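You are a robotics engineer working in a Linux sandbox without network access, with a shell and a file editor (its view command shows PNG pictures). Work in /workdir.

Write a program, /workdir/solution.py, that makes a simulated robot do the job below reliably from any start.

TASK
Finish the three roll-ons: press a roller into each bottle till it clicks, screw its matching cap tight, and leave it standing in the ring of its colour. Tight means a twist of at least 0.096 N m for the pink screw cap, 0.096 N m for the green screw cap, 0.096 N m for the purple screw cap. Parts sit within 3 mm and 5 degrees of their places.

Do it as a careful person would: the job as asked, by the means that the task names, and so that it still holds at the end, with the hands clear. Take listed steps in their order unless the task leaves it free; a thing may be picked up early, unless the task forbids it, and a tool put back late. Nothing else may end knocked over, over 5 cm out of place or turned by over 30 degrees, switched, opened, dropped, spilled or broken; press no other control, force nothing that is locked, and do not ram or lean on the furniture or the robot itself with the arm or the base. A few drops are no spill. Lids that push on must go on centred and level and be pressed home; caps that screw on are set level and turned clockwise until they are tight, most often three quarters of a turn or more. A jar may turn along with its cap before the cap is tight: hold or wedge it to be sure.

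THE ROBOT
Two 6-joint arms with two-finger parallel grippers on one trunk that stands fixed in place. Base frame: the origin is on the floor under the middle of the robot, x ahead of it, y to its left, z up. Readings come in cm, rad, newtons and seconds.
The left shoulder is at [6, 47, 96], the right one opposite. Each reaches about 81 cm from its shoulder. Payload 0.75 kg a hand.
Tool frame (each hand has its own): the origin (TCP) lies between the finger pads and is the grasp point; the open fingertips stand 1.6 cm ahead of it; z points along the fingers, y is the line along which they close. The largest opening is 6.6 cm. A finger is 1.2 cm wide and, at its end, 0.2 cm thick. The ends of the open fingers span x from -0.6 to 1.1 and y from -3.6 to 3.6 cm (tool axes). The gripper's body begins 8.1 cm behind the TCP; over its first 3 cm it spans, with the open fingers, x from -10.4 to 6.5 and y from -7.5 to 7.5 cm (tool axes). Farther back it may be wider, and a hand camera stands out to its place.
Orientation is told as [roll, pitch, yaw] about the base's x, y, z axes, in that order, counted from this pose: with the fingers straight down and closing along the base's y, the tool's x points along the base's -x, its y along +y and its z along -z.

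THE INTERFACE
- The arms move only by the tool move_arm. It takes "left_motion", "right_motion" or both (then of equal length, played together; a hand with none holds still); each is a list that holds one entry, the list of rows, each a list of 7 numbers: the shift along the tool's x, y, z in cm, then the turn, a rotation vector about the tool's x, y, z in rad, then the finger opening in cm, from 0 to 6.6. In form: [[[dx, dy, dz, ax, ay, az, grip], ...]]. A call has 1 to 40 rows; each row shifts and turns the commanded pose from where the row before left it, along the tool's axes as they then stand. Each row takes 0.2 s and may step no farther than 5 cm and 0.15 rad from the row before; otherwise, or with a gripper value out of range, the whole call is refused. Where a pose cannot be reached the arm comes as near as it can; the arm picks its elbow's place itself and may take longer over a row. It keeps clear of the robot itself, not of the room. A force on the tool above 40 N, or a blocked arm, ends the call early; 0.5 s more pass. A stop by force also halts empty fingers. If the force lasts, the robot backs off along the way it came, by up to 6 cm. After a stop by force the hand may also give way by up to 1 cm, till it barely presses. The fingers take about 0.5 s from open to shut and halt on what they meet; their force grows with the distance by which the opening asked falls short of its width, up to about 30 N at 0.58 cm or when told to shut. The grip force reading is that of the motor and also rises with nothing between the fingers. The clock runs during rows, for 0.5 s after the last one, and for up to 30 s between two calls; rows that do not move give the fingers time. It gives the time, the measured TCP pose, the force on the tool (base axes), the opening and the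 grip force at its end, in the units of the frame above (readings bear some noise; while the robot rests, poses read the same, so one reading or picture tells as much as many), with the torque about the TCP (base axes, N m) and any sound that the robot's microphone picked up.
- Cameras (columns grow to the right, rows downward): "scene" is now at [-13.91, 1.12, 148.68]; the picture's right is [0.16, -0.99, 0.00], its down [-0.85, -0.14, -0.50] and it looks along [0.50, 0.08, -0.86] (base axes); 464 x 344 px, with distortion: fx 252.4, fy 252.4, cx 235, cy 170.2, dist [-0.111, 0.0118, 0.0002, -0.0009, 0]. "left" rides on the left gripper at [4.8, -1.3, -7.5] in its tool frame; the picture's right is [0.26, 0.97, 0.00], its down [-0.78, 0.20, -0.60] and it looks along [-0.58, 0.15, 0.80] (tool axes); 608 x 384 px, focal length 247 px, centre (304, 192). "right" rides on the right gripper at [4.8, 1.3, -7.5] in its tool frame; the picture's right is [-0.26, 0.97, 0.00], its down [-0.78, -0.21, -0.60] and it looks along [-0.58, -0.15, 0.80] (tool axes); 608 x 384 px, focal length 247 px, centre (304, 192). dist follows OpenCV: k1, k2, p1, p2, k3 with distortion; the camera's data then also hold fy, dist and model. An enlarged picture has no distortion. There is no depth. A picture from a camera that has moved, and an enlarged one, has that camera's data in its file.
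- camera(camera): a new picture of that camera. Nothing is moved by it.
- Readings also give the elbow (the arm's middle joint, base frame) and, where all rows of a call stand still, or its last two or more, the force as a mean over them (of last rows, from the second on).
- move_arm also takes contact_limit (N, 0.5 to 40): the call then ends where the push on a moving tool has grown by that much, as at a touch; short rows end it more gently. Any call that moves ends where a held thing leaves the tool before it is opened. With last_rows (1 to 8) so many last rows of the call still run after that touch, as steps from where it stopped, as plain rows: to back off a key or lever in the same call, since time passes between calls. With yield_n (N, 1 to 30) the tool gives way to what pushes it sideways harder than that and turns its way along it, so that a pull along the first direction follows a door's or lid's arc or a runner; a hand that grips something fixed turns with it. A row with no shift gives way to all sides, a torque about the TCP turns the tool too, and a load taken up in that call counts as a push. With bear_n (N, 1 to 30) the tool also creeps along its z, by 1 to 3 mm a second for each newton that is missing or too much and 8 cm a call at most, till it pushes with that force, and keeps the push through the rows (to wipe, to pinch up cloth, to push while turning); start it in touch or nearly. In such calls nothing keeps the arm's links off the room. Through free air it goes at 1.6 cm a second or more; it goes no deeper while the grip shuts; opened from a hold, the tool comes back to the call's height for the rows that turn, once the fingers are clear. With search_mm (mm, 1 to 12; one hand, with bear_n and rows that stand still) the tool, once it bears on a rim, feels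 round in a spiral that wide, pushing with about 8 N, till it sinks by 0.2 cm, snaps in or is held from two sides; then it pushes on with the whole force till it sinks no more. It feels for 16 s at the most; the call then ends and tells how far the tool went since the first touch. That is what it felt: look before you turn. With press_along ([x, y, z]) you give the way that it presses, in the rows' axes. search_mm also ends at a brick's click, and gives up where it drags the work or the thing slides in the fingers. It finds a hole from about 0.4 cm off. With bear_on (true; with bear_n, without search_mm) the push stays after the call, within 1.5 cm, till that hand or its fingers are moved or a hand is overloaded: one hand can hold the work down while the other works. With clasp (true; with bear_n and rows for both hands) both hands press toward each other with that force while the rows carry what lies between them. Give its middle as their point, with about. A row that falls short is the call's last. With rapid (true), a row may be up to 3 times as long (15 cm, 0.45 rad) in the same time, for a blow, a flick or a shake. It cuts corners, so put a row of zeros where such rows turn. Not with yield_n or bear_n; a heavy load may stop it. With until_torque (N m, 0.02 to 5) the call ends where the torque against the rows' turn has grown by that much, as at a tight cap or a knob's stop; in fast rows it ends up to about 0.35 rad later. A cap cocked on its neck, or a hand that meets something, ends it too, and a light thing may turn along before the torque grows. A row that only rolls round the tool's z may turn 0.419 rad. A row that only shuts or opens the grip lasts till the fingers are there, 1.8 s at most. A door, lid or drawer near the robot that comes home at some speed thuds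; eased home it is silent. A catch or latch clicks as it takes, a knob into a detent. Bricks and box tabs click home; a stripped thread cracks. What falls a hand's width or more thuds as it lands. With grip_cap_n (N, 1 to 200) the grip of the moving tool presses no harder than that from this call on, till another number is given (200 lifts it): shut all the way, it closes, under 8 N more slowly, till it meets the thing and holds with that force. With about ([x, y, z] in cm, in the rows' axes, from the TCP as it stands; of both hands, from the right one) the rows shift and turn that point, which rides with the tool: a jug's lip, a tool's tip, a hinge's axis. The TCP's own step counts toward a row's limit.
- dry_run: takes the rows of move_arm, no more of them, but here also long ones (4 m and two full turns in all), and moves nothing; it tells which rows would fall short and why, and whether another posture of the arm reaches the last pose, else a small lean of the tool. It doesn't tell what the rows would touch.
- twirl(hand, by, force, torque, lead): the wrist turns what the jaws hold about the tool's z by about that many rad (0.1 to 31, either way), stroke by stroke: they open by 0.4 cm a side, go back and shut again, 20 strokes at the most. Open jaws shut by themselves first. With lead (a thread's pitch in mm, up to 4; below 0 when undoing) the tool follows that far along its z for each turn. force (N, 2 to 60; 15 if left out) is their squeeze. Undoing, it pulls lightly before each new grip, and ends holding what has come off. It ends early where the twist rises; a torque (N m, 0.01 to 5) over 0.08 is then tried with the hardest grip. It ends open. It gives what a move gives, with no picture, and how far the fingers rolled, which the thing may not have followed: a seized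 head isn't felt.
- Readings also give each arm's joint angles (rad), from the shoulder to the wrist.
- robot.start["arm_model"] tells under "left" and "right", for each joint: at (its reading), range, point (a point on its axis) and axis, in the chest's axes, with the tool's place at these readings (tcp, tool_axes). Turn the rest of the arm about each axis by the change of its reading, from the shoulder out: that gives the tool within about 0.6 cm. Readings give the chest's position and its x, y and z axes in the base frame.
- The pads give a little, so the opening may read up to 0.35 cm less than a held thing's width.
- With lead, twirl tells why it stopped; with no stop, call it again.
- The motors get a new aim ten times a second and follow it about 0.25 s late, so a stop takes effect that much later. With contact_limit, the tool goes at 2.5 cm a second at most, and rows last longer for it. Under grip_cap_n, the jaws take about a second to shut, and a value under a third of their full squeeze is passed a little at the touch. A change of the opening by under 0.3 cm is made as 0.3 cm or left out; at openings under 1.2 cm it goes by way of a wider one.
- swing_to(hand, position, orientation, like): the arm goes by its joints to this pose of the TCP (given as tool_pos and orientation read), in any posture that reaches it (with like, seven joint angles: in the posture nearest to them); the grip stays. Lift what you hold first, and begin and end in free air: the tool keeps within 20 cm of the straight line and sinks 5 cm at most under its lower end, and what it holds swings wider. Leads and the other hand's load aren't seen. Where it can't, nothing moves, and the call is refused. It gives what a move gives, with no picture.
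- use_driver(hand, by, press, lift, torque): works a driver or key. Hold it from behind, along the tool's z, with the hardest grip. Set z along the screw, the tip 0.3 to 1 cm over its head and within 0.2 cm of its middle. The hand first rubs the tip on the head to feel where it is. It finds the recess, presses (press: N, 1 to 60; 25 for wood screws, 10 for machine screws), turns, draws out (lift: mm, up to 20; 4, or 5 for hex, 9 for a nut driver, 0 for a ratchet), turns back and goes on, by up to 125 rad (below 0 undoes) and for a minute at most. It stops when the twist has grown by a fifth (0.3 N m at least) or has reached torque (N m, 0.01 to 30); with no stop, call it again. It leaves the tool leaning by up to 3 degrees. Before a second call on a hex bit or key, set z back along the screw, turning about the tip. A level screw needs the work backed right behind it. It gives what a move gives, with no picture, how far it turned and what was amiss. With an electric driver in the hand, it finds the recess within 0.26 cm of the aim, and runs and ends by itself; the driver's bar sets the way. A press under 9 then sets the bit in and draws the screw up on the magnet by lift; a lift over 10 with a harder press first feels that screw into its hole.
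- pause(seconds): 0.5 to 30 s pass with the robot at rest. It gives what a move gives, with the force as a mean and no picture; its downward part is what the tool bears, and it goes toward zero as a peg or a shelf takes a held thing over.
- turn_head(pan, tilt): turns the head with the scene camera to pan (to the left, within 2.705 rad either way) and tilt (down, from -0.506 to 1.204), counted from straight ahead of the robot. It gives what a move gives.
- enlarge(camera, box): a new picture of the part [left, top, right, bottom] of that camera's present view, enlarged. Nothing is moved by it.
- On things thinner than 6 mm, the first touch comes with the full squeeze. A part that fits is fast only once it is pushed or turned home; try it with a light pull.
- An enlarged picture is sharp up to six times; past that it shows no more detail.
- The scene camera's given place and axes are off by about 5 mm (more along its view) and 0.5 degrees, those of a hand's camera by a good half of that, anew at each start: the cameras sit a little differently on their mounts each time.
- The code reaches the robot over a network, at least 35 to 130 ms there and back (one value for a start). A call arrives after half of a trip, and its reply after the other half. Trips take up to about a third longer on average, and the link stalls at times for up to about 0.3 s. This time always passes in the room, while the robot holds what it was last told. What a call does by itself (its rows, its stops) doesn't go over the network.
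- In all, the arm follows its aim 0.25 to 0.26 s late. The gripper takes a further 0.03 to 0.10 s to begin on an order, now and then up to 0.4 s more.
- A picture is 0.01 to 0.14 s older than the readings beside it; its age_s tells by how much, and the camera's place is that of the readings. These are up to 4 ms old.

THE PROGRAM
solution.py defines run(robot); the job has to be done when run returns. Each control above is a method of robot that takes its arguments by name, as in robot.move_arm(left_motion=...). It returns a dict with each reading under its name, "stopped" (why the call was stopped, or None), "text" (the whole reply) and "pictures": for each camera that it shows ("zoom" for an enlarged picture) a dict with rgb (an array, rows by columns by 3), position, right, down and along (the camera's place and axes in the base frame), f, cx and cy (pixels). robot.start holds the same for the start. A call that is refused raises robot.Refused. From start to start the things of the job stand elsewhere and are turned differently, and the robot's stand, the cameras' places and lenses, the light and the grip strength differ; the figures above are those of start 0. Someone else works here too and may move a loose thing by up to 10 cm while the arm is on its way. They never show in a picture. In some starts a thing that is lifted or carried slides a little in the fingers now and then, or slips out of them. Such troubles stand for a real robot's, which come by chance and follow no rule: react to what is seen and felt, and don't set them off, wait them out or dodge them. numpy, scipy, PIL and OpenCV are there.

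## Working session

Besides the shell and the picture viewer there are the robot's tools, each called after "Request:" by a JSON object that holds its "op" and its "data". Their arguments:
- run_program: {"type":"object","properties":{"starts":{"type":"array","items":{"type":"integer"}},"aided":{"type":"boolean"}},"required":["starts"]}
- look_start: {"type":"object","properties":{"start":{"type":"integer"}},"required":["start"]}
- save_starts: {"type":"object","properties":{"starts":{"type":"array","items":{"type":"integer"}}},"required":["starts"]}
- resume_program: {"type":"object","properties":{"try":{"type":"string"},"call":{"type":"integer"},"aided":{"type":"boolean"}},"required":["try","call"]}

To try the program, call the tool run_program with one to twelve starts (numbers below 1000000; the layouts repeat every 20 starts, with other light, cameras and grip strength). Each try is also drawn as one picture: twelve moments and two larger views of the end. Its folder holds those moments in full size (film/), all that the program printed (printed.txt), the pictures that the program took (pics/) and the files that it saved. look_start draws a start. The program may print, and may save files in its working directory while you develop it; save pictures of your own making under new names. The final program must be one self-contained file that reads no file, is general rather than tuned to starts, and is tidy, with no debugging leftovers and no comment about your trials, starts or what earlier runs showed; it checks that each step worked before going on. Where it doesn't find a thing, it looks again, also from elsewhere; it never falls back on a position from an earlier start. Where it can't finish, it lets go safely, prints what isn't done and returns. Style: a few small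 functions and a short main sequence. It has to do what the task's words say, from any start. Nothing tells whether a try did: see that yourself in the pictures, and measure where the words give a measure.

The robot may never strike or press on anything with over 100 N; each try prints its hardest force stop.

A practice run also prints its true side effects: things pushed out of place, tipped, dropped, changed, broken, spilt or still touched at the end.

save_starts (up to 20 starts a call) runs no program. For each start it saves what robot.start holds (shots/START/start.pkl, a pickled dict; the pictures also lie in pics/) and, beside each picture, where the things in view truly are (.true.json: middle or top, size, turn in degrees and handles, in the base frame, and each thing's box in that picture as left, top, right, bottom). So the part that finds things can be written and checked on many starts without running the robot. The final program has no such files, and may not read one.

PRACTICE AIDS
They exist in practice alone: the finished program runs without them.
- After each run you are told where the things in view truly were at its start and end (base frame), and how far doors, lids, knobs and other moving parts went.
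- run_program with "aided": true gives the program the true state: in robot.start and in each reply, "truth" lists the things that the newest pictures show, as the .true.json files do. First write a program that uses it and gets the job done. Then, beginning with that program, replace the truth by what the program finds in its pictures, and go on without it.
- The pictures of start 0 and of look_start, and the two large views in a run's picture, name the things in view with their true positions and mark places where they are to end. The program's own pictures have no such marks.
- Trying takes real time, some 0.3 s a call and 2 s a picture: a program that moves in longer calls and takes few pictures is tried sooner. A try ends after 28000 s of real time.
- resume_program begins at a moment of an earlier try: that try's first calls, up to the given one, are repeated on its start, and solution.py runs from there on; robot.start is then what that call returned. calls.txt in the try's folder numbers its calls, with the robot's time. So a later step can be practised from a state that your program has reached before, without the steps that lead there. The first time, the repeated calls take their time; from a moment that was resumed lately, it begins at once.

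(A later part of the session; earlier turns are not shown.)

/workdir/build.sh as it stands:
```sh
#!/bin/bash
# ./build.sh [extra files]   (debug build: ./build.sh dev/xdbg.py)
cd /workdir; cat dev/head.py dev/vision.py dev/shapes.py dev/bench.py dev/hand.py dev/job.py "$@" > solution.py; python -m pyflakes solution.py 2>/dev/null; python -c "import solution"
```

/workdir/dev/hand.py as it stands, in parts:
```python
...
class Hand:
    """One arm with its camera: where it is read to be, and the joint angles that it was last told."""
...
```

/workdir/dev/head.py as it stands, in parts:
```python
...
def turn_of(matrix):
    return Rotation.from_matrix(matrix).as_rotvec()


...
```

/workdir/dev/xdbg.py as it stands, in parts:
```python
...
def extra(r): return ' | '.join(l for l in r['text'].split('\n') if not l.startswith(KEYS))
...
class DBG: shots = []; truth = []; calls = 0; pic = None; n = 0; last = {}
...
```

```bash
cd /workdir && cat dev/job.py dev/xdbg.py dev/dbg.py
```

```text
PAD, TIP = np.array([0.25, 0, 0.7]), np.array([0.3, 0, 1.6])
WIND = 2.9


def see(hand, thing, within, rise, lean):
    """Finds a thing with the hand's camera, and checks how the hand holds its load."""
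    view = hand.look([thing] + ([hand.load()] if hand.held else []), within)
    if hand.held:
        load = view.locate(hand.load(), 0.8, 0.8, 0.06)
        check(load.match > 0.5, f"{load} is not seen in the fingers")
        hand.hold(load)
        view.cover(view.outline(load)[0], 8)
    found = view.locate(thing, within, rise, lean)
    if within > 2:
        return see(hand, Thing(thing.shape, thing.colour, found.at(2) - 2 * thing.axis, thing.axis), 1.0, rise, lean)
    check(found.match > 0.5, f"{thing} is not seen where it was")
    return found


def close_in(hand, thing, stops, rise, point=None, lean=0.1):
    """Brings the load's foot, or a point between the fingers, in line with a thing, with a look before each stop.

    A stop is a height on the thing's axis and a distance back from there along the fingers."""
    within, upright = 4.0, UP @ hand.rot
    for height, back in stops:
        thing = see(hand, thing, within, rise, lean)
        point, upright = (hand.held.foot, hand.held.axis) if hand.held else (point, upright)
        rot = turn(between(hand.rot @ upright, thing.axis)) @ hand.rot
        way = thing.at(height) - rot @ (point + [0, 0, back]) - hand.pos
        drift = turn(between(thing.axis, UP)) @ way - way
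        hand.reach(hand.pos + way + drift, rot, 0.06 + back / 20, 0.2 + back / 10)
        thing, within, rise, lean = thing.moved(np.eye(3), drift), 1.2, 0.4, 0.035
    return thing


def stand_by(hand, point, tilt, opening, roll=0.0):
    """Goes to where the open hand points at a place from a safe distance."""
    rot = hand.facing(point, tilt, roll)
    pos = point - 11 * rot[:, 2]
    hand.swing(np.r_[pos[:2], max(pos[2], hand.pivots[1, 2] - 2)], rot)
    if hand.lens is None:
        hand.calibrate()
    hand.jaws(opening)
    hand.glide(pos, rot, 2)


def grip(hand, thing, height, force=200):
    hand.jaws(0, force)
    width = 2 * np.interp(height, thing.shape.z, thing.shape.r)
    check(abs(hand.opening + 0.12 - width) < 0.25, f"the fingers missed {thing}")


def take(hand, thing, height, tilt, opening, roll=0.0, pad=PAD):
    """Grips a thing that stands on the board."""
    stand_by(hand, thing.at(height), tilt, opening, roll)
    thing = close_in(hand, thing, [(height, back) for back in (5.5, 2.5, 0)], 1.5, pad)
    grip(hand, thing, height)
    hand.hold(thing)
    hand.source, hand.floor, hand.plumb, hand.tilt = thing, thing.foot[2], thing.axis @ hand.heading(thing.foot), tilt


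def carry(hand, bench, place, height, back=0.0):
    """Takes the load to a height over a place, or back from there along the fingers, no higher than it has to go."""
    def pose(foot):
        rot = hand.facing(foot, hand.tilt, 0, hand.heading(foot) @ hand.plumb)
        return foot - rot @ hand.held.foot, rot

    end = np.r_[place[:2], hand.floor + height] - back * pose(place)[1][:, 2]
    if hand.parked():
        hand.swing(*pose(np.r_[end[:2], hand.floor + 16]))
    else:
        start = hand.load().foot
        side = np.cross(UP, unit(end - start))
        routes = [[start, (start + end) / 2 + side * offset, end] for offset in (0, 4, -4, 8, -8)]
        needs = [max(bench.clearance(hand.source, *leg) for leg in zip(route, route[1:])) for route in routes]
        for point in routes[np.argmin(needs)]:
            hand.glide(*pose(np.r_[point[:2], max(hand.floor + min(needs) + 1.2, end[2])]), 1.5)
    hand.reach(*pose(end), 0.3, 0.4, 1.5)


def bring(hand, bench, target, stops, back):
    """Takes the load to a target and closes in on it."""
    carry(hand, bench, target.foot, target.foot[2] - bench.level + stops[0][0], back)
    target = Thing(target.shape, target.colour, target.foot + UP * (hand.floor - bench.level), hand.heading(target.foot) @ hand.plumb)
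    return close_in(hand, target, stops, 0.6, lean=0.05)


def lower(hand, depth):
    """Lowers the hand by so much or till its load rests; returns how far it has stayed above that."""
    end, rot = hand.pos - UP * depth, hand.rot
    for rest in np.linspace(depth, 0, int(depth / 0.6) + 2)[1:]:
        hand.glide(end + UP * rest, rot, 0.3)
        if hand.pos[2] > end[2] + rest + 0.45:
            break
    return hand.pos[2] - end[2]


def release(hand, opening):
    hand.held = None
    hand.jaws(opening)
    hand.glide(hand.pos - 6 * hand.rot[:, 2], hand.rot, 1.5)


def set_down(hand, opening):
    lower(hand, hand.load().foot[2] - hand.floor + 0.5)
    release(hand, opening)


def work_spot(bench, bottle, left, right):
    """A free place near a bottle where both hands work at ease."""
    spots = bottle.foot + np.mgrid[-25:26, -25:26, 0:1].reshape(3, -1).T
    far = [np.linalg.norm((spots - hand.pivots[0])[:, :2], axis=1) for hand in (left, right)]
    shift = np.linalg.norm(spots - bottle.foot, axis=1)
    cost = 0.05 * shift + (shift > 0) + np.maximum(far[0] - 52, 0) + np.maximum(abs(far[1] - 65) - 1.5, 0)
    for other in bench.others(bottle):
        tall = bench.top(other) > 5
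        lane = spots + 16 * tall * unit(right.pivots[0] - spots)
        cost += 2 * np.maximum(other.shape.radius + 3.5 + 2 * tall - gap(other.foot, spots, lane), 0)
    edge = bench.edge[:, :2].astype(np.float32)
    cost += [5 * max(4 - cv2.pointPolygonTest(edge, (x, y), True), 0) for x, y, _ in spots]
    return spots[cost.argmin()]


def press_roller(left, right, bench, bottle):
    """Presses a roller into a bottle till it clicks, then moves the bottle to where both hands reach it."""
    if not left.held:
        check(bench.rollers, "no roller is seen")
        roller = max(bench.rollers, key=lambda r: min(np.linalg.norm(r.foot - b.foot) for b in bench.bottles.values() if b))
        take(left, roller, 1.1, left.best_tilt([roller.at(3), bottle.at(10)], 0.2), 3.8, pad=TIP)
        left.held.shape, left.floor = ROLLER, left.floor - 0.2
    bottle = bring(left, bench, bottle, [(9.0, 0), (8.1, 0), (8.0, 0)], 1.5)
    pos, rot = left.pos - UP * (left.load().foot - bottle.at(ROLLER_SEAT))[2], left.rot
    lower(left, 0.55)
    for force in (1, 5, 9, 13, 17, 21, 25, 29, 33):
        left.press(pos, rot, -force * UP)
        if "snap" in left.reply["text"]:
            break
    clicked = "snap" in left.reply["text"]
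    left.press(pos, rot, -0.1 * UP)
    check(clicked, "the roller did not click")
    left.source = Thing(LOADED, bottle.colour, bottle.foot, bottle.axis)
    left.hold(left.source)
    left.floor = bottle.foot[2]
    return LOADED


def shift_bottle(left, right, bench, bottle):
    spot = work_spot(bench, bottle, left, right)
    if np.linalg.norm(spot - bottle.foot) > 0.5:
        carry(left, bench, spot + left.load().foot - bottle.foot, 0.8)
        set_down(left, 4.5)
    else:
        release(left, 4.5)


def set_cap(left, right, bench, bottle):
    """Sets the cap level on its bottle."""
    if not right.held:
        cap = bench.caps[bottle.colour]
        check(cap, f"the {bottle.colour} cap is not seen")
        take(right, cap, 2.2, right.best_tilt([cap.at(3), bottle.at(10)], 0.4), 5.5)
    bottle = bring(right, bench, bottle, [(10.5, 0), (9.6, 0), (8.3, 0), (8.0, 0)], 2.5)
    check(lower(right, (right.load().foot - bottle.at(CAP_REST))[2] + 0.5) < 0.85, "the cap does not go on")
    release(right, 5)
    return LOOSE


def wind_back(hand):
    """Takes a new grip on the cap, with the wrist turned back."""
    pos, rot, load = hand.pos, hand.rot, hand.load()
    hand.jaws(4.2)
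    way = -hand.joints[5] + WIND
    for share in (0.5, 1):
        hand.glide(pos, rot @ turn([0, 0, -share * way]))
    hand.reach(pos, rot @ turn([0, 0, -way]))
    grip(hand, load, 8.5)
    hand.hold(load)


def screw_cap(left, right, bench, bottle):
    """Starts the cap on the board, then lifts the bottle into the other hand and turns till the twist rises."""
    take(left, bottle, CAP_REST + 2.2, 0, 5, -WIND, PAD * UP)
    pos, rot = left.pos, left.rot
    for roll, force in [(0, 6), (0, 10)] + [(r, 11) for r in np.linspace(0, 2 * WIND, 9)[1:]] + [(2 * WIND, 1)]:
        left.press(np.r_[pos[:2], left.pos[2]], rot @ turn([0, 0, roll]), -force * UP)
    wind_back(left)
    lifted = Thing(TRUNK, bottle.colour, bottle.at(8))
    stand_by(right, lifted.at(2.2), 1.5, 6)
    left.reach(left.pos + 8 * UP, left.rot, 0.3, 0.5)
    grip(right, close_in(right, lifted, [(2.2, back) for back in (6, 3, 0)], 1.5, PAD), 2.2)
    left.jaws(0, 20)
    for _ in range(3):
        while not left.reply["stopped"] and left.joints[5] > 0.2 - WIND:
            rows = min(int((left.joints[5] + WIND) / 0.12), 25)
            left.play([[0, 0, 0.006, 0, 0, 0.12, 0]] * rows, until_torque=0.2)
        tight = left.reply["stopped"]
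        if tight:
            break
        wind_back(left)
    left.jaws(0)
    release(right, 6)
    right.glide(right.pos - 5 * right.rot[:, 2], right.rot, 2)
    set_down(left, 5)
    check(tight, "the cap does not get tight")
    return TIGHT


def put_in_ring(left, right, bench, bottle):
    """Stands a finished bottle in the ring of its colour."""
    ring = bench.rings[bottle.colour]
    check(ring, f"the {bottle.colour} ring is not seen")
    if not right.held:
        take(right, bottle, 4.2, 0.66, 5.5)
    ring = bring(right, bench, ring, [(1.2, 3), (1.2, 0), (0.5, 0), (0.4, 0)], 6)
    check(lower(right, (right.load().foot - ring.foot)[2] + WELL_DEPTH + 0.5) < 1.2, "the bottle does not go into its ring")
    release(right, 3.8)
    return None


def survey(robot, hands, states):
    for hand in hands:
        hand.park()
    x, y, width, height = cv2.boundingRect(board_outline(robot.camera(camera="scene")["pictures"]["scene"]["rgb"]))
    return Bench(robot.enlarge(camera="scene", box=[x - 10, y - 10, x + width + 10, y + height + 10])["pictures"]["zoom"], states)


def run(robot):
    hands = left, right = Hand(robot, "left"), Hand(robot, "right")
    steps = {OPEN: press_roller, LOADED: set_cap, LOOSE: screw_cap, TIGHT: put_in_ring}
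    states = dict.fromkeys(HUES, OPEN)
    robot.turn_head(pan=-0.1, tilt=0.85)
    bench = survey(robot, hands, states)
    for colour in sorted(HUES, key=lambda c: sum(np.linalg.norm(t[c].foot - right.pivots[0]) for t in (bench.bottles, bench.caps))):
        troubles = 0
        while states[colour] and troubles < 3:
            try:
                bottle = bench.bottles[colour]
                check(bottle or right.held and states[colour] is TIGHT, f"the {colour} bottle is not seen")
                states[colour] = steps[states[colour]](left, right, bench, bottle)
                if states[colour] is LOADED:
                    shift_bottle(left, right, bench, bottle)
            except Trouble as trouble:
                troubles += 1
                print("Trouble:", trouble)
                for hand in hands:
                    if hand.opening < 1:
                        hand.held = None
                    if not hand.held and not hand.parked():
                        release(hand, 5)
            bench = survey(robot, hands, states)
        if states[colour]:
            print("not done:", colour)
            return


import pickle, time
np.set_printoptions(precision=2, suppress=True, linewidth=200)
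KEYS = ('time_s', 'left_', 'right_', 'chest', 'head', 'left joints', 'right joints')
def extra(r): return ' | '.join(l for l in r['text'].split('\n') if not l.startswith(KEYS))
def show(h, tag=''):
    r = h.reply; s = h.side
    print('   ', tag, s[0], 't', r['time_s'], 'pos', h.pos, 'q', h.joints[[2, 4, 5]], 'lead', np.round(1000 * (h.told - h.joints)).astype(int), 'F', r[s + '_force'], 'Tz', r[s + '_wrist_torque'][2], 'op', h.opening, extra(r)[:200])
NAMES = {'purple': ('lavender', 'purple'), 'green': ('mint', 'green'), 'pink': ('rose', 'pink'), 'white': ('roller',)}
class DBG: shots = []; truth = []; calls = 0; pic = None; n = 0; last = {}
def tshow(colour):
    for t in DBG.truth:
        if any(n in t['name'] for n in NAMES[colour]): print('        true', t['name'], t['centre'], 'yaw', t.get('yaw'), 'tilt', t.get('tilt'))
def sname(shape): return next(k for k, v in globals().items() if v is shape)
def dump(view, things, tag):
    ok, jpg = cv2.imencode('.png', view.rgb.astype(np.uint8)[:, :, ::-1])
    pic = {k: v for k, v in view.picture.items() if k != 'rgb'}
    with open('shots.pkl', 'ab') as f: pickle.dump((tag, pic, jpg, view.cast, view.eye, np.packbits(view.free0), things, DBG.calls, DBG.truth), f)
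    DBG.n += 1
def brief(t): return (sname(t.shape), t.colour, t.foot, t.axis, t.match)
class Spy:
    def __init__(self, robot): self.robot = robot; self.start = robot.start; self.Refused = robot.Refused
    def __getattr__(self, name):
        def call(**kw):
            r = getattr(self.robot, name)(**kw); DBG.calls += 1
            if r.get('pictures') and r.get('truth'): DBG.truth = r['truth']
            if 'time_s' in r and extra(r): print('    !', DBG.calls, name, 't', r['time_s'], extra(r)[:250])
            return r
        return call
_vinit = View.__init__
def vinit(self, picture, cast, shift=0.0): _vinit(self, picture, cast, shift); self.picture, self.cast, self.log = picture, cast, []; self.free0 = self.free
View.__init__ = vinit
_look = Hand.look
def look(self, things, margin): v = _look(self, things, margin); v.free0 = v.free.copy(); v.hand = self; return v
Hand.look = look
_locate = View.locate
def locate(self, thing, within, rise, lean):
    t = _locate(self, thing, within, rise, lean); h = getattr(self, 'hand', None)
    if h:
        print('  #%d c%d' % (DBG.n, DBG.calls), h.side[0], sname(t.shape), t.colour, 'm %.2f' % t.match, 'foot', t.foot, 'ax', t.axis[:2], 'moved', t.foot - thing.foot, 'tool', (t.foot - h.pos) @ h.rot, *(('rel', (self.log[0].foot - t.foot) @ (turn(between(UP, t.axis)))) if self.log else ()))
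        self.free0 = self.free.copy(); dump(self, [brief(t), brief(thing), within, rise, lean], h.side); self.log.append(t)
    return t
View.locate = locate
def wrap(name, after=None):
    f = globals()[name]
    def g(*a, **k):
        if not after: print('==', name, 'call', DBG.calls, 'cpu %.0f' % time.process_time(), *[x for x in a if isinstance(x, Thing)])
        r = f(*a, **k)
        if after: after(r, *a)
        return r
    globals()[name] = g
for n in 'press_roller shift_bottle set_cap screw_cap put_in_ring'.split(): wrap(n)
for n in 'grip lower carry wind_back release'.split(): wrap(n, lambda r, h, *a, n=n: show(h, n + ('' if r is None else ' %.2f' % r)))
def surveyed(b, *a):
    print('  #%d c%d survey level %.1f' % (DBG.n, DBG.calls, b.level), ' '.join('%s%s%s %.2f' % (sname(t.shape)[:3], t.colour[:2], np.round(t.foot[:2], 1), t.merit) for t in b.things))
    b.view.free0 = np.ones_like(b.view.free); dump(b.view, [brief(t) for t in b.things], 'scene')
    for t in DBG.truth:
        key = t['name'] if t['name'] != 'roller' else None
        now = (t['centre'], t.get('tilt'))
        if key and key in DBG.last and (np.linalg.norm(np.subtract(now[0], DBG.last[key][0])) > 0.25 or (now[1] or 0) > 2): print('        true', t['name'], t['centre'], 'yaw', t.get('yaw'), 'tilt', t.get('tilt'))
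        DBG.last[key] = now
wrap('survey', surveyed)
_press = Hand.press
def press(self, pos, rot, force, **k): _press(self, pos, rot, force, **k); show(self, 'press %.0f' % np.linalg.norm(force))
Hand.press = press
_run = run
def run(robot): _run(Spy(robot)); print('cpu %.0f' % time.process_time(), 'calls', DBG.calls)
import pickle,json,glob,sys,os
np.set_printoptions(precision=2,suppress=True,linewidth=200)
def draw(v,things,z=2,pad=25,size=None,text='',whole=False):
    H,W=v.free.shape
    if whole or not things: lo,hi=np.array([0,0]),np.array([W,H])
    else:
        us=np.vstack([v.outline(t)[1] for t in things])
        lo=np.clip(us.min(0)-pad,0,[W-10,H-10]).astype(int); hi=np.maximum(np.clip(us.max(0)+pad,0,[W,H]).astype(int),lo+10)
    if size: z=min(size[0]/(hi-lo)[0],size[1]/(hi-lo)[1])
    im=cv2.resize(v.rgb[lo[1]:hi[1],lo[0]:hi[0],::-1].astype(np.uint8),None,fx=z,fy=z,interpolation=cv2.INTER_CUBIC)
    for t in things:
        P,u,n,pa=v.outline(t); fr=v.sample(v.free,u)>0
        for a,b,c in zip((u-lo+.5)*z-.5,pa,fr): cv2.circle(im,tuple((a*16).astype(int)),12,(255,0,0) if not c else (0,255,255) if b else (0,0,255),-1,cv2.LINE_AA,4)
    if size:
        c=np.zeros((size[1],size[0],3),np.uint8); c[:min(size[1],im.shape[0]),:min(size[0],im.shape[1])]=im[:size[1],:size[0]]; im=c
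    for i,l in enumerate(text.split('\n')): cv2.putText(im,l,(2,12+13*i),0,.42,(0,0,0),3); cv2.putText(im,l,(2,12+13*i),0,.42,(255,255,255),1)
    return im
def tile(ims,cols,out='tmp/a.png'):
    ims=list(ims)
    while len(ims)%cols: ims.append(np.zeros_like(ims[0]))
    cv2.imwrite(out,np.vstack([np.hstack(ims[i:i+cols]) for i in range(0,len(ims),cols)]))
def rundir(run): return glob.glob(f'runs/{run}')[0] if os.path.isdir(f'runs/{run}') else sorted(glob.glob(f'runs/{run}*'))[0]
def records(run):
    out=[]
    with open(rundir(run)+'/shots.pkl','rb') as f:
        while True:
            try: out.append(pickle.load(f))
            except EOFError: return out
def mk(b):
    t=Thing(globals()[b[0]],*b[1:4]); t.match=b[4]; t.name=b[0]; return t
def shot(rec):
    tag,pic,png,cast,eye,free,things,call,truth=rec
    pic={**pic,'rgb':cv2.imdecode(png,1)[:,:,::-1].copy()}
    v=View(pic,cast); v.eye=eye; v.free=np.unpackbits(free)[:v.free.size].reshape(v.free.shape); v.tag=tag; v.call=call; v.truth=truth; v.pic=pic
    if tag=='scene': return v,[mk(b) for b in things]
    v.prior=mk(things[1]); v.args=things[2:]
    return v,[mk(things[0])]
```

```bash
cd /workdir && ls runs/022_start0; cat runs/022_start0/printed.txt | cut -c1-260; sed -n 145,170p runs/022_start0/calls.txt | cut -c1-300
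```

```text
calls.txt
film
film.png
pics
printed.txt
shots.pkl
solution.py
  #0 c5 survey level 74.6 OPEpu[39.   8.2] 0.37 OPEgr[47.7  8.4] 0.40 OPEpi[39.9 16.8] 0.29 CAPpu[ 63.7 -19.2] 0.70 CAPgr[ 73.1 -22.7] 0.63 CAPpi[ 63.6 -28. ] 0.74 RINpu[59.7 -8.4] 0.30 RINgr[56.1 -4.4] 0.40 RINpi[52.4 -0.4] 0.35 CUPwh[33.   1.1] 0.27 CUPwh[29
== press_roller call 5 cpu 2 the purple bottle
  #1 c11 l CUPPED white m 0.80 foot [37.87 -3.24 74.77] ax [-0.06 -0.  ] moved [ 1.04 -0.37 -0.03] tool [-0.87  0.66 12.1 ]
  #2 c12 l CUPPED white m 0.88 foot [37.9  -3.27 74.66] ax [-0.05 -0.01] moved [ 0.15 -0.03 -0.11] tool [-0.94  0.67 12.14]
  #3 c14 l CUPPED white m 0.89 foot [37.64 -3.44 74.77] ax [-0.05 -0.  ] moved [-0.08 -0.13  0.16] tool [ 0.64 -0.18  8.02]
  #4 c16 l CUPPED white m 0.84 foot [37.51 -3.49 74.82] ax [-0.05 -0.  ] moved [ 0.   -0.04  0.06] tool [ 0.58 -0.07  5.17]
    grip l t 31.3 pos [37.2  -3.35 77.5 ] q [1.05 0.96 0.05] lead [ -3 -47   1   0  -7  -1] F [-0.8, -0.3, 0.2] Tz 0.02 op 1.92 
    carry l t 38.7 pos [38.48  8.54 87.87] q [1.55 0.9  0.05] lead [-3 -1 -2 -2 -5  4] F [0.6, -0.3, 1.8] Tz 0.01 op 1.92 
  #5 c30 l ROLLER white m 0.68 foot [38.74  8.43 85.23] ax [-0.07 -0.01] moved [0.01 0.06 0.07] tool [0.35 0.02 2.61]
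  #6 c30 l OPEN purple m 0.82 foot [39.83  7.94 74.68] ax [-0.03 -0.01] moved [ 0.85 -0.29  0.05] tool [ 1.69  0.1  13.14] rel [-0.77  0.63 10.57]
  #7 c31 l ROLLER white m 0.79 foot [38.72  8.47 85.2 ] ax [-0.06 -0.02] moved [-0.    0.02  0.01] tool [0.36 0.03 2.6 ]
  #8 c31 l OPEN purple m 0.78 foot [39.82  7.97 74.74] ax [-0.03 -0.01] moved [-0.05  0.03  0.06] tool [ 1.67  0.11 13.04] rel [-0.75  0.65 10.48]
  #9 c34 l ROLLER white m 0.76 foot [39.43  7.76 83.67] ax [-0.02 -0.02] moved [ 0.01 -0.   -0.02] tool [0.36 0.03 2.62]
  #10 c34 l OPEN purple m 0.77 foot [39.75  8.01 74.7 ] ax [-0.03 -0.02] moved [-0.01  0.07 -0.02] tool [ 2.2   0.32 11.4 ] rel [-0.03 -0.08  8.98]
  #11 c37 l ROLLER white m 0.73 foot [39.52  7.78 82.78] ax [-0.03 -0.02] moved [ 0.01 -0.   -0.02] tool [0.36 0.03 2.64]
  #12 c37 l OPEN purple m 0.76 foot [39.7   7.96 74.69] ax [-0.03 -0.02] moved [-0.03 -0.04 -0.01] tool [ 2.13  0.11 10.53] rel [ 0.1  -0.02  8.1 ]
    lower 0.15 l t 60.6 pos [39.14  7.82 84.81] q [1.53 0.85 0.03] lead [-2 -2  1  3 -8 -6] F [1.0, -0.2, 2.0] Tz 0.01 op 1.92 
    press 1 l t 61.8 pos [39.2   7.83 84.41] q [1.53 0.84 0.03] lead [-4 -1 -4  4 -2 -5] F [-0.8, 0.1, 3.2] Tz 0.01 op 1.92 
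    press 5 l t 63.0 pos [39.26  7.87 84.38] q [1.53 0.84 0.02] lead [-2  4  1 -1  4  0] F [-0.3, 0.0, 6.4] Tz -0.03 op 1.92 
    press 9 l t 64.2 pos [39.22  7.97 84.36] q [1.53 0.84 0.02] lead [ 0 10  7 -4  4  4] F [-1.5, 1.7, 11.8] Tz -0.01 op 1.92 
    press 13 l t 65.4 pos [39.22  7.98 84.35] q [1.53 0.84 0.03] lead [ 0 16 11  0  6  2] F [0.5, -0.1, 14.0] Tz 0.02 op 1.92 
    press 17 l t 66.6 pos [39.19  7.97 84.33] q [1.53 0.84 0.02] lead [ 1 22 16 -2  8  4] F [3.5, -3.7, 17.5] Tz 0.03 op 1.92 
    ! 51 move_arm t 67.8 heard: snap
    press 21 l t 67.8 pos [39.14  8.01 84.22] q [1.54 0.83 0.03] lead [ 1 30 14  0 17  3] F [6.2, -6.0, 22.5] Tz 0.01 op 1.92 heard: snap
    press 0 l t 70.6 pos [39.1   8.02 84.24] q [1.54 0.84 0.03] lead [ 0 -4 -8 -2 -3  2] F [-2.4, 3.5, 1.8] Tz 0.01 op 1.92 
== shift_bottle call 52 cpu 8 the purple bottle
    release l t 74.2 pos [38.3   8.82 90.31] q [1.53 0.97 0.03] lead [  2 -44 -12   0   3   1] F [0.9, -1.5, -3.7] Tz -0.04 op 4.52 
  #13 c58 survey level 74.5 LOApu[38.9  8.3] 0.38 OPEgr[47.8  8.5] 0.36 OPEpi[39.9 16.9] 0.29 CAPpu[ 63.6 -19.1] 0.66 CAPgr[ 73.1 -22.7] 0.61 CAPpi[ 63.6 -27.9] 0.76 RINpu[59.6 -8.2] 0.17 RINgr[56.1 -4.3] 0.27 RINpi[52.4 -0.4] 0.28 CUPwh[33.   1.2] 0.29 CUPwh[
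== set_cap call 58 cpu 10 the purple bottle
  #14 c64 r CAP purple m 0.98 foot [ 63.65 -19.43  74.84] ax [0.02 0.01] moved [ 0.06 -0.32  0.33] tool [ 0.61 -0.34 12.53]
  #15 c65 r CAP purple m 0.95 foot [ 63.65 -19.43  74.87] ax [0.02 0.01] moved [-0.05 -0.02  0.03] tool [ 0.58 -0.34 12.48]
  #16 c67 r CAP purple m 0.98 foot [ 63.75 -19.36  74.86] ax [0.02 0.01] moved [ 0.02  0.04 -0.08] tool [1.1  0.02 8.24]
  #17 c69 r CAP purple m 0.97 foot [ 63.81 -19.33  74.86] ax [0.02 0.01] moved [-0.01  0.   -0.02] tool [ 1.27 -0.06  5.29]
    grip r t 103.3 pos [ 63.99 -19.17  77.71] q [ 0.87  0.87 -0.  ] lead [  0 -12  -8   2  -2  -3] F [-2.8, -2.1, 1.5] Tz 0.01 op 2.72 
    carry r t 114.9 pos [38.47  7.75 90.57] q [ 0.79  1.13 -0.  ] lead [  1 -10 -12  -1   1  -1] F [-3.9, -7.3, 0.0] Tz -0.03 op 2.72 
  #18 c83 r CAP purple m 1.00 foot [38.45  7.68 87.74] ax [0.01 0.02] moved [-0.01  0.11 -0.02] tool [1.1  0.   2.62]
  #19 c83 r LOADED purple m 0.85 foot [39.36  7.68 74.79] ax [0.03 0.03] moved [ 0.42 -0.66 -0.15] tool [ 5.38 -0.82 14.84] rel [-1.25 -0.4  12.91]
  #20 c84 r CAP purple m 1.00 foot [38.45  7.69 87.74] ax [0.01 0.01] moved [-0.01 -0.01  0.  ] tool [1.1  0.01 2.62]
  #21 c84 r LOADED purple m 0.84 foot [39.38  7.69 74.82] ax [0.02 0.03] moved [-0.01 -0.01  0.03] tool [ 5.37 -0.84 14.82] rel [-1.19 -0.35 12.9 ]
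  #22 c86 r CAP purple m 1.00 foot [39.57  7.99 85.35] ax [0.02 0.02] moved [-0.  0.  0.] tool [1.1  0.01 2.61]
  #23 c86 r LOADED purple m 0.86 foot [39.36  7.74 74.84] ax [0.02 0.03] moved [-0.07 -0.02 -0.01] tool [ 5.09 -0.03 12.34] rel [-0.03 -0.04 10.51]
  #24 c88 r CAP purple m 1.00 foot [39.66  8.   84.4 ] ax [0.02 0.03] moved [ 0.  0. -0.] tool [1.1  0.01 2.61]
  #25 c88 r LOADED purple m 0.83 foot [39.39  7.76 74.85] ax [0.02 0.03] moved [ 0.01 -0.01  0.  ] tool [ 4.72  0.09 11.47] rel [ 0.07 -0.    9.57]
  #26 c90 r CAP purple m 0.97 foot [39.59  7.98 83.09] ax [0.02 0.03] moved [ 0.02  0.01 -0.01] tool [ 1.09 -0.    2.63]
  #27 c90 r LOADED purple m 0.78 foot [39.48  7.85 74.8 ] ax [0.01 0.02] moved [ 0.07  0.06 -0.04] tool [ 4.11  0.03 10.35] rel [ 0.05 -0.03  8.29]
    lower 0.50 r t 132.7 pos [39.75  8.32 84.64] q [ 0.81  1.   -0.01] lead [ -2  -8  18   6 -14  -5] F [2.9, 3.8, 10.9] Tz 0.0 op 2.72 
    release r t 137.6 pos [38.5   6.22 90.6 ] q [ 0.95  1.03 -0.02] lead [ -1 -51   1   3   5  -2] F [6.9, 10.4, -0.3] Tz 0.0 op 5.04 
  #28 c101 survey level 74.6 LOOpu[39.2  8.6] 0.49 OPEgr[47.7  8.5] 0.28 OPEpi[39.9 16.9] 0.29 CAPgr[ 73.  -22.7] 0.64 CAPpi[ 63.6 -27.9] 0.71 RINpu[59.6 -8.2] 0.25 RINgr[56.1 -4.3] 0.36 RINpi[52.4 -0.4] 0.34 CUPwh[33.   1.3] 0.27 CUPwh[29.3  5.3] 0.25
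        true lavender bottle [39.6, 8.6, 78.7] yaw -48.0 tilt 0
        true purple screw cap [39.6, 8.6, 83.5] yaw -14.0 tilt 0
== screw_cap call 101 cpu 16 the purple bottle
  #29 c105 l LOOSE purple m 0.72 foot [40.79  9.12 74.68] ax [-0.05 -0.05] moved [1.6  0.49 0.18] tool [ 0.39 -1.66 19.76]
  #30 c106 l LOOSE purple m 0.75 foot [40.69  9.45 74.65] ax [-0.04 -0.08] moved [-0.    0.42 -0.02] tool [ 0.02 -1.71 19.81]
  #31 c108 l LOOSE purple m 0.61 foot [40.61  8.97 74.73] ax [-0.05 -0.06] moved [ 0.11 -0.11  0.05] tool [-0.15 -0.06 15.37]
  #32 c110 l LOOSE purple m 0.85 foot [40.42  8.57 74.72] ax [-0.06 -0.03] moved [-0.03 -0.21  0.01] tool [ 0.46 -0.01 12.13]
    grip l t 165.7 pos [39.71  8.09 84.56] q [1.29 1.16 2.94] lead [ -2 -11  -2   1  -1  -2] F [-2.1, 3.8, 2.5] Tz 0.0 op 2.72 
    press 6 l t 167.1 pos [39.71  8.09 84.55] q [1.29 1.16 2.95] lead [-2  2  1  2 -2  0] F [-2.9, 3.9, 6.1] Tz -0.02 op 2.76 
    press 10 l t 168.3 pos [39.72  8.07 84.53] q [1.3  1.15 2.94] lead [-1 10  1  2  4  2] F [0.6, -1.1, 14.9] Tz 0.06 op 2.76 
    press 11 l t 170.5 pos [39.65  8.09 84.48] q [1.3  1.16 2.23] lead [ 0 12  0 -2  4 -5] F [0.0, 0.8, 10.3] Tz 0.02 op 2.76 
    press 11 l t 172.7 pos [39.64  8.05 84.44] q [1.29 1.16 1.51] lead [ -2  11   3   1   1 -13] F [-0.2, 0.2, 14.3] Tz 0.08 op 2.72 
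    press 11 l t 174.9 pos [39.64  8.06 84.4 ] q [1.29 1.16 0.78] lead [-3 11  3 -1  0 -9] F [-2.0, 0.3, 13.8] Tz 0.08 op 2.72 
    press 11 l t 177.1 pos [39.67  8.08 84.37] q [1.29 1.16 0.06] lead [-4 11  3  1 -1 -7] F [0.0, -0.2, 14.1] Tz 0.08 op 2.72 
    press 11 l t 179.3 pos [39.72  8.11 84.32] q [ 1.29  1.16 -0.67] lead [-2 11  2 -1  1 -9] F [1.1, -3.2, 15.1] Tz 0.1 op 2.72 
    press 11 l t 181.6 pos [39.77  8.14 84.29] q [ 1.29  1.15 -1.39] lead [ -1  12   2   0   1 -12] F [1.4, -0.2, 13.0] Tz 0.07 op 2.72 
    press 11 l t 183.8 pos [39.81  8.07 84.25] q [ 1.29  1.15 -2.11] lead [ -1  11   3   1   3 -13] F [-0.8, 0.4, 13.7] Tz 0.1 op 2.72 
    press 11 l t 186.0 pos [39.76  8.05 84.23] q [ 1.29  1.15 -2.85] lead [ 0 10  5 -1  2 -3] F [1.3, -2.0, 13.0] Tz 0.02 op 2.72 
    press 1 l t 187.8 pos [39.76  8.05 84.23] q [ 1.29  1.15 -2.85] lead [ 0 -8  0 -7  0 -4] F [-2.0, 2.2, 4.9] Tz 0.0 op 2.72 
    grip l t 206.6 pos [39.74  7.95 84.29] q [1.29 1.15 2.91] lead [ 2 -8 -6  4 -1  1] F [-4.1, 5.4, 0.3] Tz -0.06 op 2.72 
    wind_back l t 206.6 pos [39.74  7.95 84.29] q [1.29 1.15 2.91] lead [ 2 -8 -6  4 -1  1] F [-4.1, 5.4, 0.3] Tz -0.06 op 2.72 
  #33 c141 r TRUNK purple m 0.81 foot [39.69  9.06 81.95] ax [ 0.01 -0.02] moved [ 0.5   0.43 -0.55] tool [ 2.73 -0.38 11.67]
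  #34 c142 r TRUNK purple m 0.69 foot [39.88  9.34 82.09] ax [-0.   -0.05] moved [0.17 0.33 0.14] tool [ 2.58 -0.39 11.99]
  #35 c144 r TRUNK purple m 0.79 foot [39.67  8.8  82.16] ax [0.02 0.  ] moved [-0.2  -0.49  0.29] tool [1.91 0.05 6.32]
  #36 c146 r TRUNK purple m 0.77 foot [39.71  8.72 82.34] ax [0.02 0.01] moved [ 0.06 -0.08  0.14] tool [1.81 0.09 3.81]
    grip r t 229.9 pos [39.5   8.13 85.09] q [ 1.64 -0.85  0.03] lead [  0 -45 -12   3 -11  -2] F [-2.0, -2.6, -1.1] Tz -0.05 op 3.08 
    ! 154 move_arm t 238.9 stopped in row 7 (left hand): the torque grew by the amount asked; the commanded pose is now the measured one
    release r t 243.8 pos [36.67  2.66 84.92] q [ 1.91 -1.02  0.03] lead [  3 -65   0   7  -6  -1] F [4.1, 5.6, -5.6] Tz -0.04 op 5.96 
    lower 6.09 l t 256.4 pos [39.99  7.96 90.21] q [ 1.23  1.26 -0.82] lead [  0 -30   1  -4   0 -13] F [5.4, -8.7, -1.1] Tz -0.01 op 2.72 
    release l t 259.9 pos [39.49  7.87 97.18] q [ 1.12  1.42 -0.82] lead [  0 -22 -16   4   9 -17] F [1.1, -0.3, -3.4] Tz -0.01 op 5.04 
  #37 c171 survey level 74.6 OPEgr[47.7  8.5] 0.40 OPEpi[39.9 16.9] 0.28 CAPpu[42.   9.6] 0.42 CAPgr[ 73.  -22.7] 0.63 CAPpi[ 63.5 -27.9] 0.71 RINpu[59.6 -8.2] 0.25 RINgr[56.  -4.3] 0.37 RINpi[52.4 -0.4] 0.35 CUPwh[32.9  1.3] 0.29 CUPwh[29.3  5.3] 0.25
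        true lavender bottle [44.7, 10.6, 76.5] yaw -63.0 tilt 90
        true purple screw cap [48.5, 12.6, 76.5] yaw 117.0 tilt 90
Trouble: the purple bottle is not seen
  #38 c173 survey level 74.5 OPEgr[47.7  8.5] 0.35 OPEpi[39.9 16.9] 0.26 CAPgr[ 72.9 -22.7] 0.67 CAPpi[ 63.5 -28. ] 0.77 RINpu[59.7 -8.2] 0.39 RINgr[56.1 -4.3] 0.46 RINpi[52.4 -0.3] 0.36 CUPwh[33.   1.3] 0.28 CUPwh[29.2  5.3] 0.26
        true lavender bottle [44.7, 10.6, 76.5] yaw -63.0 tilt 90
        true purple screw cap [48.5, 12.6, 76.5] yaw 117.0 tilt 90
Trouble: the purple bottle is not seen
  #39 c175 survey level 74.5 OPEgr[47.7  8.5] 0.36 OPEpi[39.9 16.9] 0.25 CAPgr[ 72.9 -22.7] 0.69 CAPpi[ 63.5 -28. ] 0.78 RINpu[59.7 -8.2] 0.42 RINgr[56.1 -4.3] 0.44 RINpi[52.4 -0.4] 0.38 CUPwh[29.3  5.3] 0.26 CUPwh[33.   1.3] 0.26
        true lavender bottle [44.7, 10.6, 76.5] yaw -63.0 tilt 90
        true purple screw cap [48.5, 12.6, 76.5] yaw 117.0 tilt 90
Trouble: the purple bottle is not seen
  #40 c177 survey level 74.5 OPEgr[47.7  8.5] 0.41 OPEpi[39.9 16.9] 0.28 CAPgr[ 73.1 -22.7] 0.61 CAPpi[ 63.5 -27.9] 0.70 RINpu[59.6 -8.2] 0.18 RINgr[56.  -4.3] 0.27 RINpi[52.5 -0.4] 0.32 CUPwh[32.9  1.3] 0.30 CUPwh[29.3  5.3] 0.27
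        true lavender bottle [44.7, 10.6, 76.5] yaw -63.0 tilt 90
        true purple screw cap [48.5, 12.6, 76.5] yaw 117.0 tilt 90
not done: purple
cpu 25 calls 177
145 222.3 s move_arm
146 222.4 s enlarge
147 224.7 s move_arm
148 226.1 s move_arm
149 227.3 s move_arm
150 228.5 s move_arm
151 229.9 s move_arm
152 231.1 s move_arm
153 236.7 s move_arm
154 238.9 s move_arm
155 240.3 s move_arm
156 241.8 s move_arm
157 243.8 s move_arm
158 245.4 s move_arm
159 246.8 s move_arm
160 248.6 s move_arm
161 250.2 s move_arm
162 251.8 s move_arm
163 253.2 s move_arm
164 256.4 s move_arm
165 257.9 s move_arm
166 259.9 s move_arm
167 261.8 s swing_to
168 263.6 s move_arm
169 267.1 s swing_to
170 267.1 s camera
```

```bash
cd /workdir && python - <<'E'
s=open('dev/xdbg.py').read()
s=s.replace("_run = run\n","""def trace(*a):
    with open('trace.txt', 'a') as f: print(*a, file=f)
mr = lambda v: np.round(1000 * v).astype(int)
_glide = Hand.glide
def glide(self, pos, rot, pace=1.0, **k):
    p0, l0, q0 = self.pos, self.told - self.joints, self.joints
    try: _glide(self, pos, rot, pace, **k)
    finally: trace('c%d' % DBG.calls, self.side[0], 'want', pos - p0, 'miss', self.pos - pos, 'tw', mr(turn_of(self.rot @ rot.T)), 'dq', mr(self.joints - q0), 'lead', mr(self.told - self.joints), 'sl', mr(self.slack[0, :3]), mr(self.slack[1, :3]), 'F', self.reply[self.side + '_force'], extra(self.reply)[:80])
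Hand.glide = glide
_run = run
""")
open('dev/xdbg.py','w').write(s)
E
./build.sh dev/xdbg.py
```

```text
(no output)
```

Request:
{"op": "run_program", "data": {"starts": [0], "aided": true}}

```text
start 0: the program ran to its end; ended at 290 s after 191 calls; force stops 0; side effects: none; picture: runs/023_start0/film.png
truly, at the start (base frame, cm): counter stand middle [56.5, -4.4, 76.2], turned -47.0 degrees; rose bottle middle [40.4, 16.8, 78.7], turned -47.0 degrees; mint bottle middle [48.2, 8.3, 78.7], turned -47.0 degrees; lavender bottle middle [39.5, 8.2, 78.7], turned -47.0 degrees; roller middle [30.0, 5.2, 76.4], turned -47.0 degrees; pink screw cap middle [64.0, -28.1, 76.6], turned -47.0 degrees; roller middle [33.7, 1.1, 76.4], turned -47.0 degrees; green screw cap middle [73.4, -22.8, 76.6], turned -47.0 degrees; roller middle [37.5, -2.9, 76.4], turned -47.0 degrees; purple screw cap middle [64.0, -19.2, 76.6], turned -47.0 degrees; roll-on kit board middle [53.9, -6.8, 74.9], turned -47.0 degrees
truly, at the end (base frame, cm): counter stand middle [56.5, -4.4, 76.2], turned -47.0 degrees; rose bottle middle [40.5, 16.8, 78.7], turned -47.0 degrees; mint bottle middle [48.2, 8.4, 78.7], turned -47.0 degrees; lavender bottle middle [45.1, 6.4, 76.5], turned -117.0 degrees; roller middle [30.1, 5.2, 76.4], turned -47.0 degrees; pink screw cap middle [64.0, -28.0, 76.6], turned -47.0 degrees; roller middle [33.8, 1.2, 76.4], turned -47.0 degrees; green screw cap middle [73.5, -22.8, 76.6], turned -47.0 degrees; roller middle [49.0, 4.4, 76.5], turned -117.0 degrees; purple screw cap middle [48.9, 4.4, 76.5], turned 63.0 degrees
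urple m 0.75 foot [39.55  8.33 82.1 ] ax [0.02 0.02] moved [-0.08 -0.35  0.17] tool [2.13 0.07 6.41]
  #36 c168 r TRUNK purple m 0.76 foot [39.55  8.26 82.25] ax [0.02 0.02] moved [ 0.01 -0.06  0.08] tool [2.23 0.05 3.77]
    grip r t 257.8 pos [39.32  7.74 84.8 ] q [ 1.66 -0.84  0.01] lead [  3  -6 -11   0  -5  -5] F [-1.7, -4.3, 3.4] Tz 0.02 op 3.08 
    ! 173 move_arm t 267.0 stopped in row 7 (left hand): the torque grew by the amount asked; the commanded pose is now the measured one
    release r t 271.8 pos [36.37  2.8  86.01] q [ 1.93 -1.   -0.01] lead [  2 -26   3 -12 -13  13] F [3.5, 4.8, -5.4] Tz 0.07 op 5.96 
    lower 8.26 l t 274.9 pos [39.78  7.71 92.33] q [ 1.17  1.35 -0.85] lead [  0   2  15  -1 -12  -7] F [0.9, -1.7, 0.8] Tz 0.03 op 2.72 
    release l t 278.7 pos [39.33  7.51 99.52] q [ 1.02  1.52 -0.85] lead [  2 -25 -12   0   8 -13] F [0.5, 0.4, -3.3] Tz -0.02 op 5.04 
  #37 c185 survey level 74.5 OPEgr[47.9  8.5] 0.35 OPEpi[40.  16.9] 0.27 CAPgr[ 73.  -22.7] 0.65 CAPpi[ 63.6 -28. ] 0.78 RINpu[59.8 -8.3] 0.28 RINgr[56.2 -4.3] 0.41 RINpi[52.5 -0.4] 0.39 CUPwh[33.   1.2] 0.28 CUPwh[29.4  5.3] 0.26
        true lavender bottle [45.1, 6.4, 76.5] yaw -117.0 tilt 90
        true purple screw cap [48.9, 4.4, 76.5] yaw 63.0 tilt 90
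Trouble: the purple bottle is not seen
  #38 c187 survey level 74.5 OPEgr[47.8  8.4] 0.33 OPEpi[39.9 16.9] 0.28 CAPgr[ 73.1 -22.7] 0.65 CAPpi[ 63.6 -28. ] 0.76 RINpu[59.8 -8.3] 0.25 RINgr[56.1 -4.3] 0.37 RINpi[52.5 -0.4] 0.35 CUPwh[29.3  5.2] 0.27 CUPwh[33.   1.2] 0.27
        true lavender bottle [45.1, 6.4, 76.5] yaw -117.0 tilt 90
        true purple screw cap [48.9, 4.4, 76.5] yaw 63.0 tilt 90
Trouble: the purple bottle is not seen
  #39 c189 survey level 74.5 OPEgr[47.9  8.5] 0.35 OPEpi[40.  16.9] 0.27 CAPgr[ 73.  -22.7] 0.66 CAPpi[ 63.6 -28. ] 0.77 RINpu[59.8 -8.3] 0.32 RINgr[56.2 -4.3] 0.42 RINpi[52.5 -0.4] 0.40 CUPwh[29.4  5.3] 0.27 CUPwh[33.   1.2] 0.27
        true lavender bottle [45.1, 6.4, 76.5] yaw -117.0 tilt 90
        true purple screw cap [48.9, 4.4, 76.5] yaw 63.0 tilt 90
Trouble: the purple bottle is not seen
  #40 c191 survey level 74.6 OPEgr[47.8  8.5] 0.36 OPEpi[40.  16.9] 0.29 CAPgr[ 73.  -22.7] 0.66 CAPpi[ 63.6 -28. ] 0.76 RINpu[59.8 -8.3] 0.31 RINgr[56.1 -4.3] 0.41 RINpi[52.5 -0.4] 0.40 CUPwh[29.4  5.2] 0.23 CUPwh[33.1  1.2] 0.22
        true lavender bottle [45.1, 6.4, 76.5] yaw -117.0 tilt 90
        true purple screw cap [48.9, 4.4, 76.5] yaw 63.0 tilt 90
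not done: purple
cpu 26 calls 191
```

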